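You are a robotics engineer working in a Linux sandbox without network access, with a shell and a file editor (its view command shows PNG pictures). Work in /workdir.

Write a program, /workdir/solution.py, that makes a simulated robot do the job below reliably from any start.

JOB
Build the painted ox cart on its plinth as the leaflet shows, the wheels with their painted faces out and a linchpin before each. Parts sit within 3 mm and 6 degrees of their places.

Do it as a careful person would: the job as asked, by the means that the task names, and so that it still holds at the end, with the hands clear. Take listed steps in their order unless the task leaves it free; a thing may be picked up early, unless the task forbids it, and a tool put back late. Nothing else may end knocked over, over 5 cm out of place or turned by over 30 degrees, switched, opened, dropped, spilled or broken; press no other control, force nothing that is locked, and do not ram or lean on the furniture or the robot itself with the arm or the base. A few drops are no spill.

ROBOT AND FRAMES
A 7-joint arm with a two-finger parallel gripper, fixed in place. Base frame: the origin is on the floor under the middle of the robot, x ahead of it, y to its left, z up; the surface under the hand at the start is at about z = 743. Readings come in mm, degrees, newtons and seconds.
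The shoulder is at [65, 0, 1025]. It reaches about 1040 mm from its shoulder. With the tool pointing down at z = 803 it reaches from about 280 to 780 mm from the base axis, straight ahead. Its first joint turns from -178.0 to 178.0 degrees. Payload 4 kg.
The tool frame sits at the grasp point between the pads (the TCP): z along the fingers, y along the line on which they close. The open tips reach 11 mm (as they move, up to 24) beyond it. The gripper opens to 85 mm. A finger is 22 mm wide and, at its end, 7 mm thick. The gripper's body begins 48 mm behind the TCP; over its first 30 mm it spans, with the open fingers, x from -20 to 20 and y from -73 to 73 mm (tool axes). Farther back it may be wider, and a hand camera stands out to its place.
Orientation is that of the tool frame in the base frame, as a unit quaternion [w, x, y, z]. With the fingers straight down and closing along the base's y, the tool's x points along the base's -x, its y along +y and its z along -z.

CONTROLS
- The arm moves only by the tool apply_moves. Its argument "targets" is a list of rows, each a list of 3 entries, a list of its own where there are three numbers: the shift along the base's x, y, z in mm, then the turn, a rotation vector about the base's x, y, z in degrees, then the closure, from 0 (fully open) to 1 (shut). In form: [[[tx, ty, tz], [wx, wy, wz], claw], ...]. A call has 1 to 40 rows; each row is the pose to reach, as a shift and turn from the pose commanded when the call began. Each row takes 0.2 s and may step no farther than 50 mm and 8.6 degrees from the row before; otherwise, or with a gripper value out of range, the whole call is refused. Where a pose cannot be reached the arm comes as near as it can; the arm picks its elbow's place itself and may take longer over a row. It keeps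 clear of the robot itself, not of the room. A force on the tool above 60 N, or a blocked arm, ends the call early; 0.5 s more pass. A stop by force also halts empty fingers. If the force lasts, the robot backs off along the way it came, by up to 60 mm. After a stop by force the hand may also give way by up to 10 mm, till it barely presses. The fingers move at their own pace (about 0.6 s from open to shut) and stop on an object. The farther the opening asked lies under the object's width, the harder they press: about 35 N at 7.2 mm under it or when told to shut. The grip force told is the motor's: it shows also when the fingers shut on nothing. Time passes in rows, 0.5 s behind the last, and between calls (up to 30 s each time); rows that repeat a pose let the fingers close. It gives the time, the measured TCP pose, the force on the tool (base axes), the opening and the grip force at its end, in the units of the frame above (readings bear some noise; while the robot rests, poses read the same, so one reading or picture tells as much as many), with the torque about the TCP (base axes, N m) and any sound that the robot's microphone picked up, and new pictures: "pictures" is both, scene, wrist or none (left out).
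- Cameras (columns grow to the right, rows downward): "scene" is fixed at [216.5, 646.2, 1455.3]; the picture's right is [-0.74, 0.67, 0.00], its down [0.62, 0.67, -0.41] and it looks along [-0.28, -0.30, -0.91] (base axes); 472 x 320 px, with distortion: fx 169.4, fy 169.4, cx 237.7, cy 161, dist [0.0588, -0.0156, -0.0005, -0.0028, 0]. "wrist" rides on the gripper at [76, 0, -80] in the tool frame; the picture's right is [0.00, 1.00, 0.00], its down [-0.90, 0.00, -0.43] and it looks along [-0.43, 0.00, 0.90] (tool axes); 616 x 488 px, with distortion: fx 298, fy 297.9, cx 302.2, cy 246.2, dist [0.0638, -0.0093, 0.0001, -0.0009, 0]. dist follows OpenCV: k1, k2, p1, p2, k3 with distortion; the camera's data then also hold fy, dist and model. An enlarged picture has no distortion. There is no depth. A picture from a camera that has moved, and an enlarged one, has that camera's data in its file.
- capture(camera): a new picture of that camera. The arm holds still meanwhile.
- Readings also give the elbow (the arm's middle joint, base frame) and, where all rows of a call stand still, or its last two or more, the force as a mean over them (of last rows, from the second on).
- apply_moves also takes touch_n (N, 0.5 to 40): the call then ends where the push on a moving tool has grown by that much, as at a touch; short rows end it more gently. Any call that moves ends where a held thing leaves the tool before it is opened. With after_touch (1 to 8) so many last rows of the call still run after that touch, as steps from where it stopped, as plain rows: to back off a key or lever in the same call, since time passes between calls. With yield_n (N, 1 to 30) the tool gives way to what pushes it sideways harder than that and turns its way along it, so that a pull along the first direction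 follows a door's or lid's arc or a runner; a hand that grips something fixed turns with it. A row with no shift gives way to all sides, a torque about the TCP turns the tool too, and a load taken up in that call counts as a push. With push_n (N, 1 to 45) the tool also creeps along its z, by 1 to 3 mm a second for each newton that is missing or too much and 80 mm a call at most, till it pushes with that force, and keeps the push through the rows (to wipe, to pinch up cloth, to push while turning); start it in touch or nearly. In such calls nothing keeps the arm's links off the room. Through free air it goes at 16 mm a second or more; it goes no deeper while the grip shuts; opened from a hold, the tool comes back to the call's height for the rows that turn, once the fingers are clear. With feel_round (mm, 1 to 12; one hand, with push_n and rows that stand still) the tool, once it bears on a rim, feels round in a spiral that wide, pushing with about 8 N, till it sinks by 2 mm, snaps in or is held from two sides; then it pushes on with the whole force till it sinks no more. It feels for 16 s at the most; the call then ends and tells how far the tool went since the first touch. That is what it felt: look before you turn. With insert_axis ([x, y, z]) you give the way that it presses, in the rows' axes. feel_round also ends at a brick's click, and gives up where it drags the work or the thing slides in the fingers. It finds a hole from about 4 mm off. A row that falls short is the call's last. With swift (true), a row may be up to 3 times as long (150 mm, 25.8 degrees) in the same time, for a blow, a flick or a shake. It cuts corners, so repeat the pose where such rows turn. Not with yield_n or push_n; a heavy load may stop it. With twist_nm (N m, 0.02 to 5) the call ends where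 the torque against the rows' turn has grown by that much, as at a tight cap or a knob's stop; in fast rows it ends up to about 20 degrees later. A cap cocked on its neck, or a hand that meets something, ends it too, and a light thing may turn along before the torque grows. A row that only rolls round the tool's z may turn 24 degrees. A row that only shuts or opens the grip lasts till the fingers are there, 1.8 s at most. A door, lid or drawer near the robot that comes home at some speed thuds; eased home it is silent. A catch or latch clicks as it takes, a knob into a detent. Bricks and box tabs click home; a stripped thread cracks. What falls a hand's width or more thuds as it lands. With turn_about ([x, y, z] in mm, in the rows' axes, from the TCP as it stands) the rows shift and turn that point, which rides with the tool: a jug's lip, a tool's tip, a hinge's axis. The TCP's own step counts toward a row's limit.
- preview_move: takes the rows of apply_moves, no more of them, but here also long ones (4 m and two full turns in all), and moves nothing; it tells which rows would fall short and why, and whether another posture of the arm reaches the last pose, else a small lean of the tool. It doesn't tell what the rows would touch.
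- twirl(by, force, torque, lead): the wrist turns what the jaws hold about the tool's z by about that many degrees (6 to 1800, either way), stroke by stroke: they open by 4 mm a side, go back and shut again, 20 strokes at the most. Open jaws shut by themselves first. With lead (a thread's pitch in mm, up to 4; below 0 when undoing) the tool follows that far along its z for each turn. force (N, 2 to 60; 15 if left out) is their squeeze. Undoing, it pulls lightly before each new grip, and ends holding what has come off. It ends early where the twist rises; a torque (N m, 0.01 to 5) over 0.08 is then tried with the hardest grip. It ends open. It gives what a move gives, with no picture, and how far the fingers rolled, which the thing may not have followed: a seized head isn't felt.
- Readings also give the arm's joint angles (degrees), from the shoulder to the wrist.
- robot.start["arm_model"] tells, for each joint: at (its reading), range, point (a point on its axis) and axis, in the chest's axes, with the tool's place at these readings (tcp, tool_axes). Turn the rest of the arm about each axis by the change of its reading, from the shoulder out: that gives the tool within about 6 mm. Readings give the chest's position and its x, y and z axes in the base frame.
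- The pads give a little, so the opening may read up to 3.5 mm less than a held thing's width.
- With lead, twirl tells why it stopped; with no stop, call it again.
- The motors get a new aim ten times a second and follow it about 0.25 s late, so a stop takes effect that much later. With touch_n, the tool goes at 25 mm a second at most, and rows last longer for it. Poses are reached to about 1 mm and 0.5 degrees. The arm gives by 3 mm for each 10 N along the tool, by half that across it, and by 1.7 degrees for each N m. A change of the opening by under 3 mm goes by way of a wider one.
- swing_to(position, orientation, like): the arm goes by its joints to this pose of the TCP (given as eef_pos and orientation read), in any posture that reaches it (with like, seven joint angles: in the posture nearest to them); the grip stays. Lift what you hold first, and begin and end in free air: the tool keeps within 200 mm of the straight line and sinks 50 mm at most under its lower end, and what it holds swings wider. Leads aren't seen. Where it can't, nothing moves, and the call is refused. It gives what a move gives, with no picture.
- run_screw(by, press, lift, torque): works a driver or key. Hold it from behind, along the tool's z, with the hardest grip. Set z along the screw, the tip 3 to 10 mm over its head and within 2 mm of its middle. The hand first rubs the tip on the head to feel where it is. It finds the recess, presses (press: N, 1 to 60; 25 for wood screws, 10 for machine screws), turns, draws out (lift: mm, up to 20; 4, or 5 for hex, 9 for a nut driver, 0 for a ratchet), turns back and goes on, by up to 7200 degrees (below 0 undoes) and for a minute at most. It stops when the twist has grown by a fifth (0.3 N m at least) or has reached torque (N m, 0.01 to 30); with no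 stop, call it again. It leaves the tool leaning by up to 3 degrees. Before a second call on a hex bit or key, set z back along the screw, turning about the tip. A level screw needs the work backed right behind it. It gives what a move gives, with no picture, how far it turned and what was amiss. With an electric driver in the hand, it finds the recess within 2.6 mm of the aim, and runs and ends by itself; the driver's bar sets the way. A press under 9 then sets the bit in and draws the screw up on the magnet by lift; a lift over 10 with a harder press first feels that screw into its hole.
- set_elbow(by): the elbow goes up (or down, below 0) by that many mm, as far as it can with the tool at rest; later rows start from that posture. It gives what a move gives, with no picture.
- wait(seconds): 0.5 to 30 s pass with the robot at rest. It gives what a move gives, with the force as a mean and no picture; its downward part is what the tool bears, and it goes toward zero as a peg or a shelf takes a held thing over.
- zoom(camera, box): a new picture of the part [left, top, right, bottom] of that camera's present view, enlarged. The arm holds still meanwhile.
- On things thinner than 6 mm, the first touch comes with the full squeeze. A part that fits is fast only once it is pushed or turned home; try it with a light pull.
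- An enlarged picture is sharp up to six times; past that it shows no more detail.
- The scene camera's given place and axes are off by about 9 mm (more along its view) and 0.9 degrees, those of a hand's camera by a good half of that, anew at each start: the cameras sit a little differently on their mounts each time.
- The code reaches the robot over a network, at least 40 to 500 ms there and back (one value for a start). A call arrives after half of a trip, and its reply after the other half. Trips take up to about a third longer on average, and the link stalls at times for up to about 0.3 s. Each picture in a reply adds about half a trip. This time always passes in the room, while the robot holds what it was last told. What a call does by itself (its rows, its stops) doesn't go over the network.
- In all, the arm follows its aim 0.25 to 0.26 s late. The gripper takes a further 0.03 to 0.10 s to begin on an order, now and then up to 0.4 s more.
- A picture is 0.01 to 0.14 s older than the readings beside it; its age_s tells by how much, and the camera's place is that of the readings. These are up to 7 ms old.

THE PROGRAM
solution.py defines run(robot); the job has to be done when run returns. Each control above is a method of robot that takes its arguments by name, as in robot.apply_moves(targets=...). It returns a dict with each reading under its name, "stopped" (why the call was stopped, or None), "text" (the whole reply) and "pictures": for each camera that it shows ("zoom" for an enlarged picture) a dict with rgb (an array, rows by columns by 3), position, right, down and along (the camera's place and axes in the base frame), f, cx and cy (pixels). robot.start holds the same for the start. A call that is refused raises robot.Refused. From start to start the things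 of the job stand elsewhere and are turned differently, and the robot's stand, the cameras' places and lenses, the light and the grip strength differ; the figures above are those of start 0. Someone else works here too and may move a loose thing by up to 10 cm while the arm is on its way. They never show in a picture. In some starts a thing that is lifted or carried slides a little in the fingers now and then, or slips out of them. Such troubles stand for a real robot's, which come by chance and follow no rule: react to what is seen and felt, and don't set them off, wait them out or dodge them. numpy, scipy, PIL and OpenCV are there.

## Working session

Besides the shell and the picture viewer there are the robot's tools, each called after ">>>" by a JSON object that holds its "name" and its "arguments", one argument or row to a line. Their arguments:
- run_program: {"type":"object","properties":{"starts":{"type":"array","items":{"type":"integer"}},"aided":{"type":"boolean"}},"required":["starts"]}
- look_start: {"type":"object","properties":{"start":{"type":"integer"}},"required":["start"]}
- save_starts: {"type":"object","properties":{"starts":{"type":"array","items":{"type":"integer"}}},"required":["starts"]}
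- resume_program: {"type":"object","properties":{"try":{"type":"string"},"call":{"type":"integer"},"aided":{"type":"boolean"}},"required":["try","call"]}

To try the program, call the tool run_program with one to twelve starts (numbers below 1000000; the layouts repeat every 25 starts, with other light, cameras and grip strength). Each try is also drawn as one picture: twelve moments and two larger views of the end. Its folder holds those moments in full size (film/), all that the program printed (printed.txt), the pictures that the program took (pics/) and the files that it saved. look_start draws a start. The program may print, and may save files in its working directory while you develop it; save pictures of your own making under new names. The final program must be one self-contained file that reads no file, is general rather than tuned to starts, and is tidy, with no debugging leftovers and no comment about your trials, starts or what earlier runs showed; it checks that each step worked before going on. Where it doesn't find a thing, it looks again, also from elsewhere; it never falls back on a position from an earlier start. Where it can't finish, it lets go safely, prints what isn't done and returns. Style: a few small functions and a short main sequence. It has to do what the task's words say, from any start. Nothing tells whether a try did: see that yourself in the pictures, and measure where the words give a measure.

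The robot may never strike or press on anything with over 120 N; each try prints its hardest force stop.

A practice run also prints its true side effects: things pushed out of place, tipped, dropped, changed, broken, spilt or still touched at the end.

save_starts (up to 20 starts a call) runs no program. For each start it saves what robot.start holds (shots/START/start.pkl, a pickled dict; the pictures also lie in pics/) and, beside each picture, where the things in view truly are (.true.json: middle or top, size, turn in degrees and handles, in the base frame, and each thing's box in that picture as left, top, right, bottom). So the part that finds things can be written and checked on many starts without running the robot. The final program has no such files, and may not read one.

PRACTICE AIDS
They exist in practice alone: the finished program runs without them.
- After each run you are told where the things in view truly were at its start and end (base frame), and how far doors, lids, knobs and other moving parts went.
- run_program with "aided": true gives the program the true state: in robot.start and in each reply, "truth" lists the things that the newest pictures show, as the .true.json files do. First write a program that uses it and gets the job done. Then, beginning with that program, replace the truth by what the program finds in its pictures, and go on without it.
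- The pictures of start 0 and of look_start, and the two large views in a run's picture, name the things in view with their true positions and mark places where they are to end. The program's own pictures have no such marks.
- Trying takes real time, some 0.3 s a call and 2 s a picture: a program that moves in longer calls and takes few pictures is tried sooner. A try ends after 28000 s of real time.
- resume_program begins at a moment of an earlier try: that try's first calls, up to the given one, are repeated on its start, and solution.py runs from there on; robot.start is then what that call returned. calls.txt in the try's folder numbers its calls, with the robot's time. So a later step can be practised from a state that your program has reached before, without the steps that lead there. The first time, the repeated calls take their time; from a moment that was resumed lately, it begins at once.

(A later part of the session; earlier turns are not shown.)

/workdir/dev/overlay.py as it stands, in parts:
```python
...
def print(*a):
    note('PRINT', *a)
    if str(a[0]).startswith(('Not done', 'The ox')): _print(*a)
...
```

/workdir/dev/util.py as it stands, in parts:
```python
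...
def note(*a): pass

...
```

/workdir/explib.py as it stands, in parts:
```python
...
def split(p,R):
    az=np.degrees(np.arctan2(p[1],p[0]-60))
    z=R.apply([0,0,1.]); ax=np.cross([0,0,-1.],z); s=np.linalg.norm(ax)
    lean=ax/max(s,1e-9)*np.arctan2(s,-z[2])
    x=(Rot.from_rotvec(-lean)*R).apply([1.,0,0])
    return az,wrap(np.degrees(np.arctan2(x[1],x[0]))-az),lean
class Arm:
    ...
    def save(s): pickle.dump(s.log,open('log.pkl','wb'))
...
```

View /workdir/tmp/ends033.png

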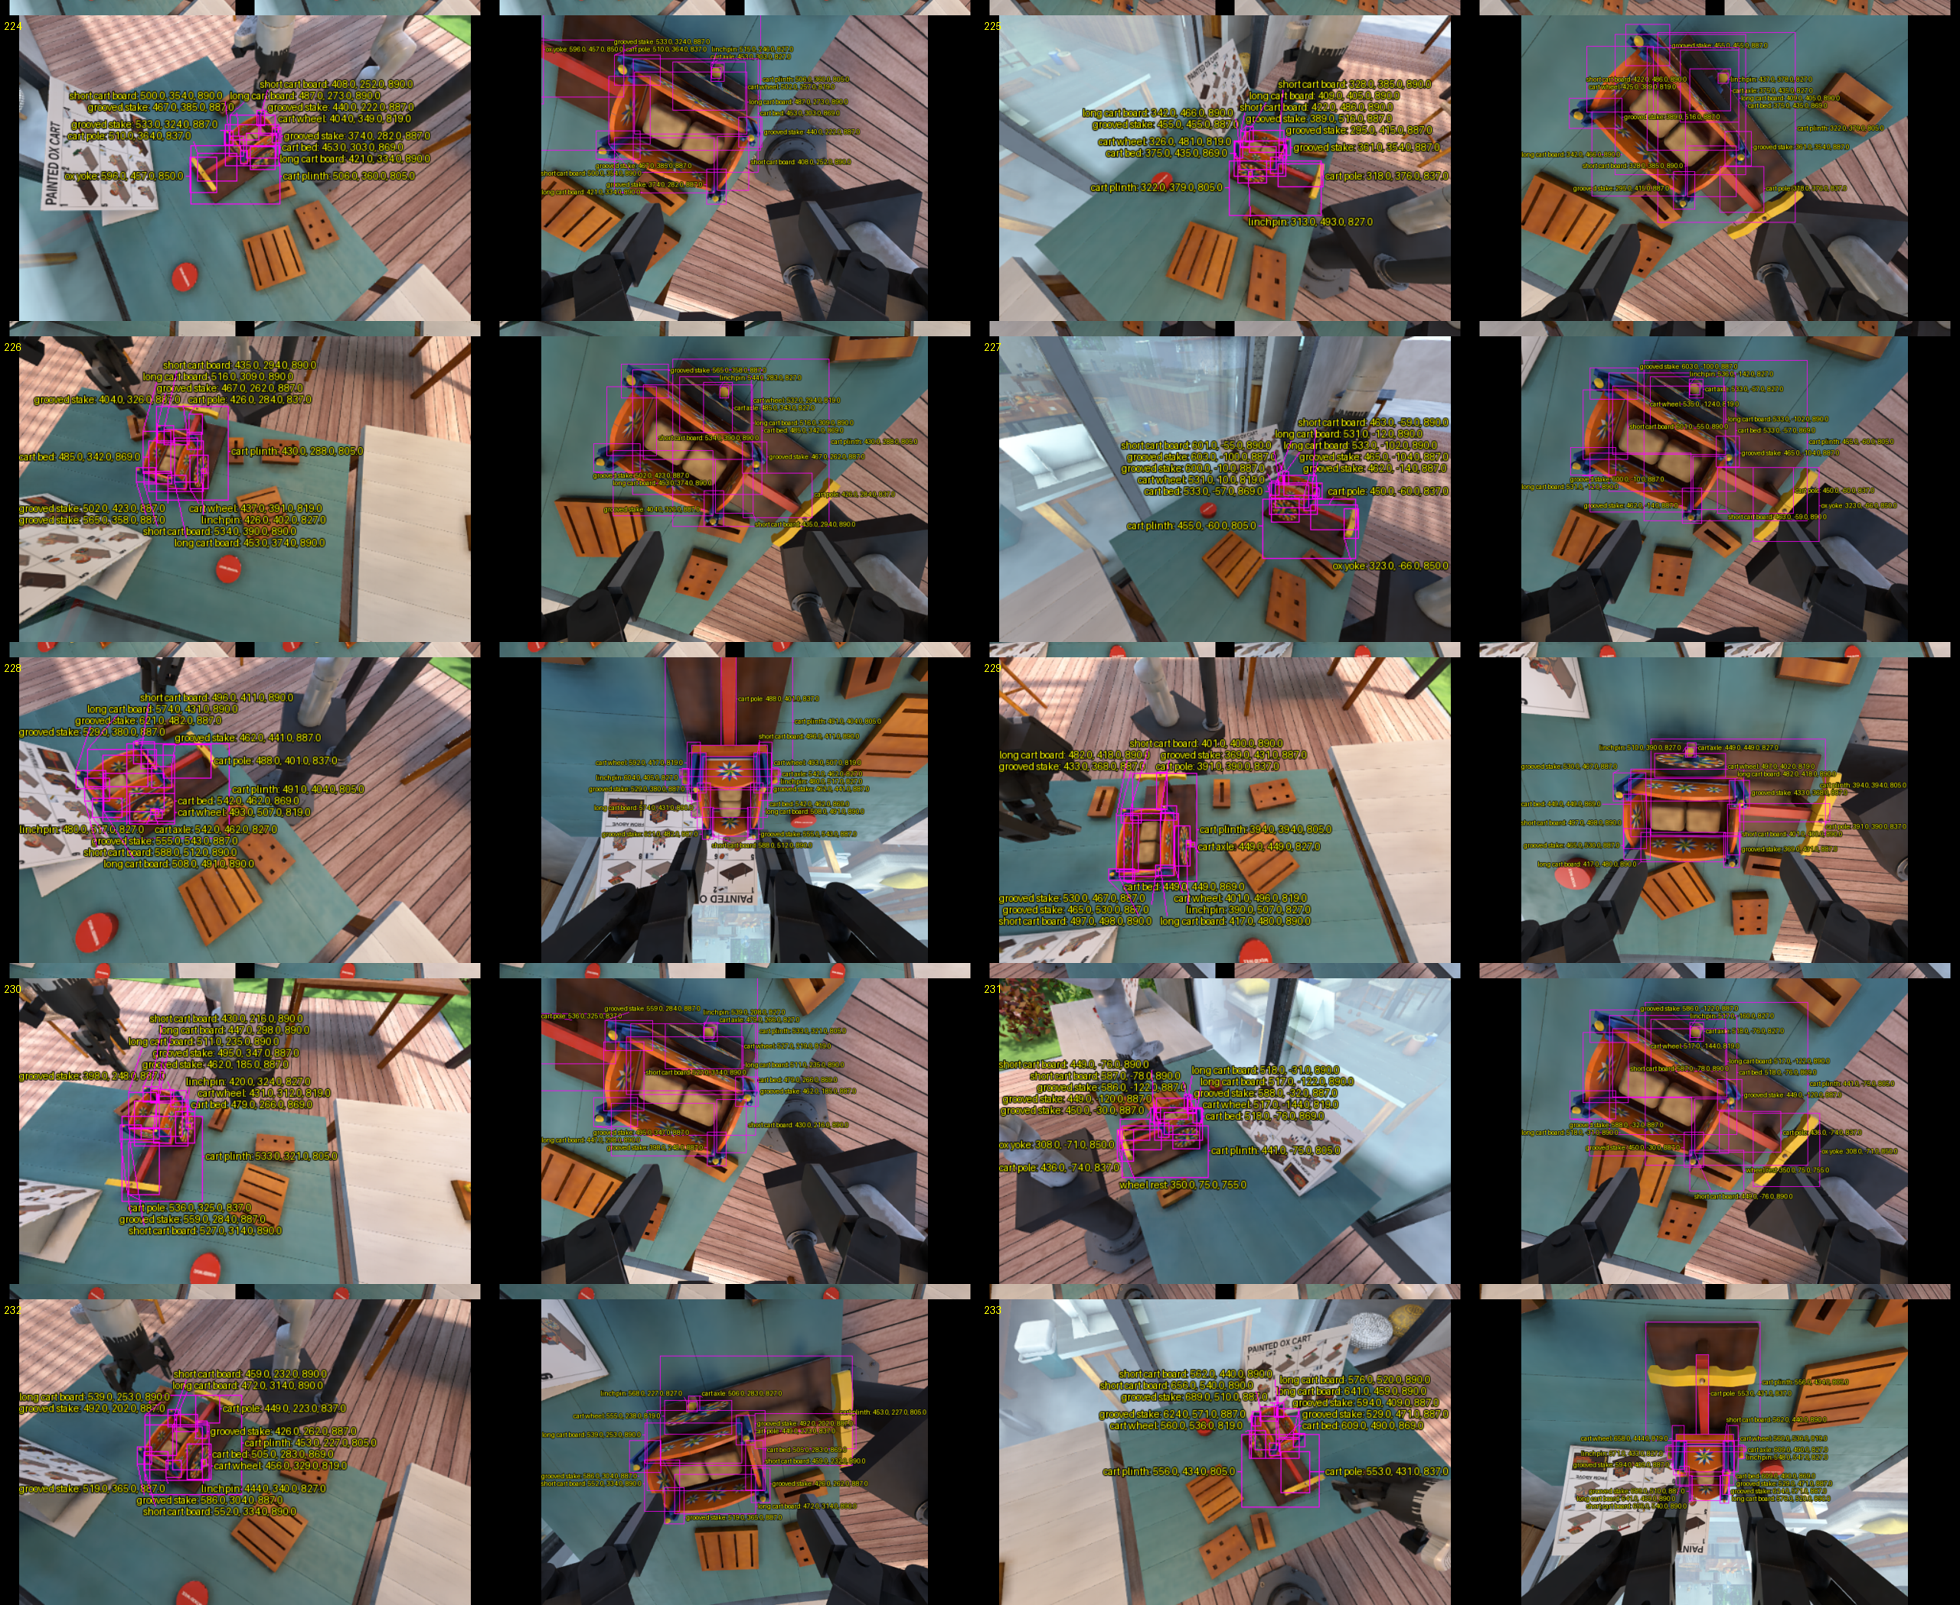

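```bash
cd /workdir; python - <<'E'
import numpy as np, glob, os
from PIL import Image, ImageDraw
# true end positions: plinth (x,y,turn), then parts
D={224:((506,360,137),dict(axle=[(453,303,827)],pole=[(510,364,837)],bed=[(453,303,869)],wheel=[(404,349,819),(502,257,819)],pin=[(515,246,827)],stake=[(374,282,887),(440,222,887),(467,385,887),(533,324,887)],long=[(487,273,890),(421,334,890)],short=[(500,354,890),(408,252,890)],yoke=[(596,457,850)])),
225:((322,379,-44),dict(axle=[(375,435,827)],pole=[(318,376,837)],bed=[(375,435,869)],wheel=[(425,389,819),(326,481,819)],pin=[(313,493,827),(437,378,827)],stake=[(361,354,887),(295,415,887),(455,455,887),(389,516,887)],long=[(342,466,890),(409,405,890)],short=[(422,486,890),(328,385,890)])),
226:((430,288,-45),dict(axle=[(485,343,827)],pole=[(426,284,837)],bed=[(485,342,869)],wheel=[(437,391,819),(532,294,819)],pin=[(426,402,827),(544,283,827)],stake=[(404,326,887),(467,262,887),(502,423,887),(565,358,887)],long=[(516,309,890),(453,374,890)],short=[(534,390,890),(435,294,890)])),
227:((455,-60,-88),dict(axle=[(533,-57,827)],pole=[(450,-60,837)],bed=[(533,-57,869)],wheel=[(531,10,819),(535,-124,819)],pin=[(536,-142,827)],stake=[(462,-14,887),(465,-104,887),(600,-10,887),(603,-100,887)],long=[(533,-102,890),(531,-12,890)],short=[(601,-55,890),(463,-59,890)],yoke=[(323,-66,850)])),
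228:((491,404,-42),dict(axle=[(542,462,827)],pole=[(488,401,837)],bed=[(542,462,869)],wheel=[(493,507,819),(592,417,819)],pin=[(604,405,827),(480,517,827)],stake=[(462,441,887),(529,380,887),(555,543,887),(621,482,887)],long=[(574,431,890),(508,491,890)],short=[(588,512,890),(496,411,890)])),
229:((394,394,-45),dict(axle=[(449,449,827)],pole=[(391,390,837)],bed=[(449,449,869)],wheel=[(497,402,819),(401,496,819)],pin=[(510,390,827),(390,507,827)],stake=[(433,368,887),(369,431,887),(530,467,887),(465,530,887)],long=[(417,480,890),(482,418,890)],short=[(497,498,890),(401,400,890)])),
230:((533,321,136),dict(axle=[(479,266,827)],pole=[(536,325,837)],bed=[(479,266,869)],wheel=[(431,312,819),(527,219,819)],pin=[(539,208,827),(420,324,827)],stake=[(398,248,887),(462,185,887),(495,347,887),(559,284,887)],long=[(511,235,890),(447,298,890)],short=[(527,314,890),(430,216,890)])),
231:((441,-75,-91),dict(axle=[(518,-76,827)],pole=[(436,-74,837)],bed=[(518,-76,869)],wheel=[(517,-144,819)],pin=[(517,-160,827)],stake=[(450,-30,887),(449,-120,887),(588,-32,887),(586,-122,887)],long=[(517,-122,890),(518,-31,890)],short=[(587,-78,890),(449,-76,890)],yoke=[(308,-71,850)])),
232:((453,227,-43),dict(axle=[(506,283,827)],pole=[(449,223,837)],bed=[(505,283,869)],wheel=[(456,329,819),(555,238,819)],pin=[(568,227,827),(444,340,827)],stake=[(426,262,887),(492,202,887),(519,365,887),(586,304,887)],long=[(539,253,890),(472,314,890)],short=[(552,334,890),(459,232,890)])),
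233:((556,434,-43),dict(axle=[(609,490,827)],pole=[(553,431,837)],bed=[(609,490,869)],wheel=[(560,536,819),(658,444,819)],pin=[(548,547,827),(671,433,827)],stake=[(529,471,887),(594,409,887),(624,571,887),(689,510,887)],long=[(641,459,890),(576,520,890)],short=[(656,540,890),(562,440,890)]))}
W=dict(axle=(0,0),pole=(0,82.5),bed=(0,0),wheel=(67.5,0),pin=(84,0),stake=(45,69),long=(45,0),short=(0,69),yoke=(0,210))
for s,((x,y,t),P) in D.items():
    c,n=np.cos(np.radians(t)),np.sin(np.radians(t)); e={}
    for k,L in P.items():
        q=[np.array([c*(a-x)+n*(b-y),-n*(a-x)+c*(b-y)-77.5]) for a,b,_ in L]
        e[k]=round(max(float(np.linalg.norm(np.abs(v)-W[k])) for v in q),1)
    print(s,e)
rows=[]
for s in (224,227,231,228):
    ps=sorted(glob.glob(f'runs/033_start{s}/pics/*_wrist.png'),key=lambda f:int(os.path.basename(f).split('_')[0]))
    ps=ps[-4:] if s!=228 else ps[-7:-3]
    ims=[Image.open(p).convert('RGB').resize((490,388)) for p in ps]; ImageDraw.Draw(ims[0]).text((4,4),str(s),fill=(255,255,0))
    rows.append(np.hstack(ims))
Image.fromarray(np.vstack(rows)).save('tmp/close033.png')
E
grep -c "note(\|open(\|pickle" solution.py
```

```text
224 {'axle': 0.4, 'pole': 0.7, 'bed': 0.4, 'wheel': 0.6, 'pin': 0.4, 'stake': 1.8, 'long': 1.0, 'short': 2.1, 'yoke': 0.4}
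225 {'axle': 0.9, 'pole': 0.8, 'bed': 0.9, 'wheel': 1.4, 'pin': 2.4, 'stake': 2.4, 'long': 1.7, 'short': 2.4}
226 {'axle': 0.3, 'pole': 0.7, 'bed': 0.8, 'wheel': 1.2, 'pin': 0.6, 'stake': 1.8, 'long': 2.1, 'short': 1.6}
227 {'axle': 0.6, 'pole': 0.2, 'bed': 0.6, 'wheel': 0.9, 'pin': 1.0, 'stake': 0.7, 'long': 1.1, 'short': 0.9, 'yoke': 1.4}
228 {'axle': 0.9, 'pole': 0.8, 'bed': 0.9, 'wheel': 1.2, 'pin': 1.3, 'stake': 1.7, 'long': 2.3, 'short': 1.3}
229 {'axle': 0.3, 'pole': 0.7, 'bed': 0.3, 'wheel': 1.0, 'pin': 1.9, 'stake': 1.4, 'long': 1.7, 'short': 1.0}
230 {'axle': 0.8, 'pole': 0.6, 'bed': 0.8, 'wheel': 1.0, 'pin': 1.3, 'stake': 1.7, 'long': 1.5, 'short': 1.3}
231 {'axle': 0.6, 'pole': 0.9, 'bed': 0.6, 'wheel': 0.3, 'pin': 0.3, 'stake': 0.9, 'long': 1.3, 'short': 1.0, 'yoke': 1.8}
232 {'axle': 0.7, 'pole': 0.7, 'bed': 1.1, 'wheel': 0.9, 'pin': 1.1, 'stake': 1.9, 'long': 1.0, 'short': 1.2}
233 {'axle': 0.7, 'pole': 0.8, 'bed': 0.7, 'wheel': 0.9, 'pin': 1.1, 'stake': 1.3, 'long': 1.4, 'short': 1.1}
0
```

View /workdir/tmp/close033.png

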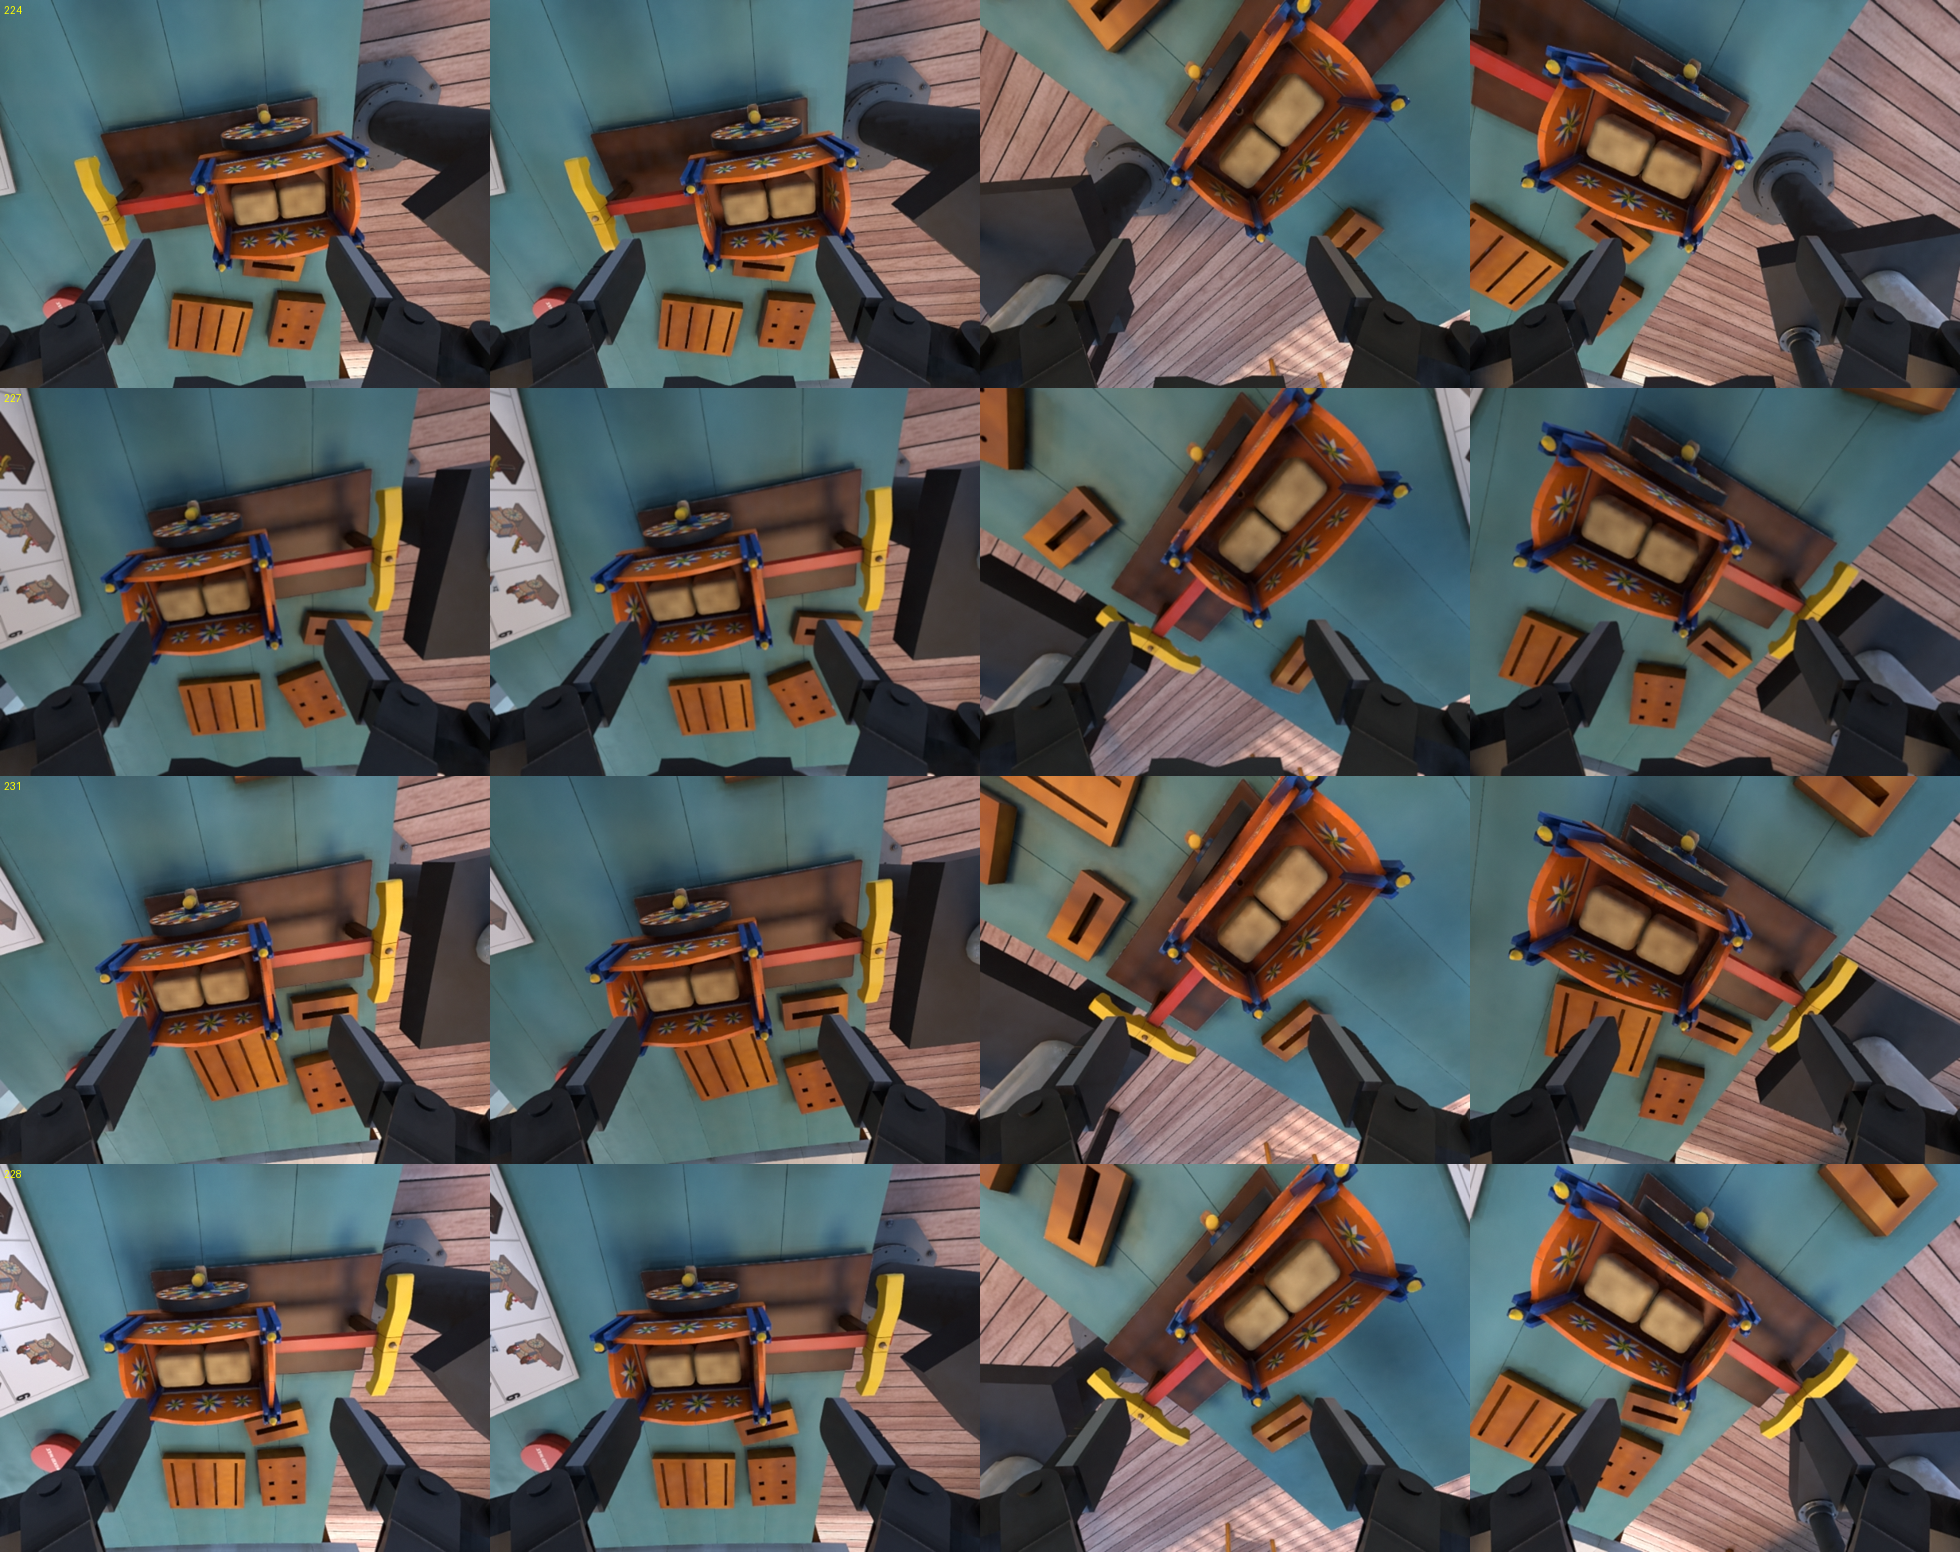

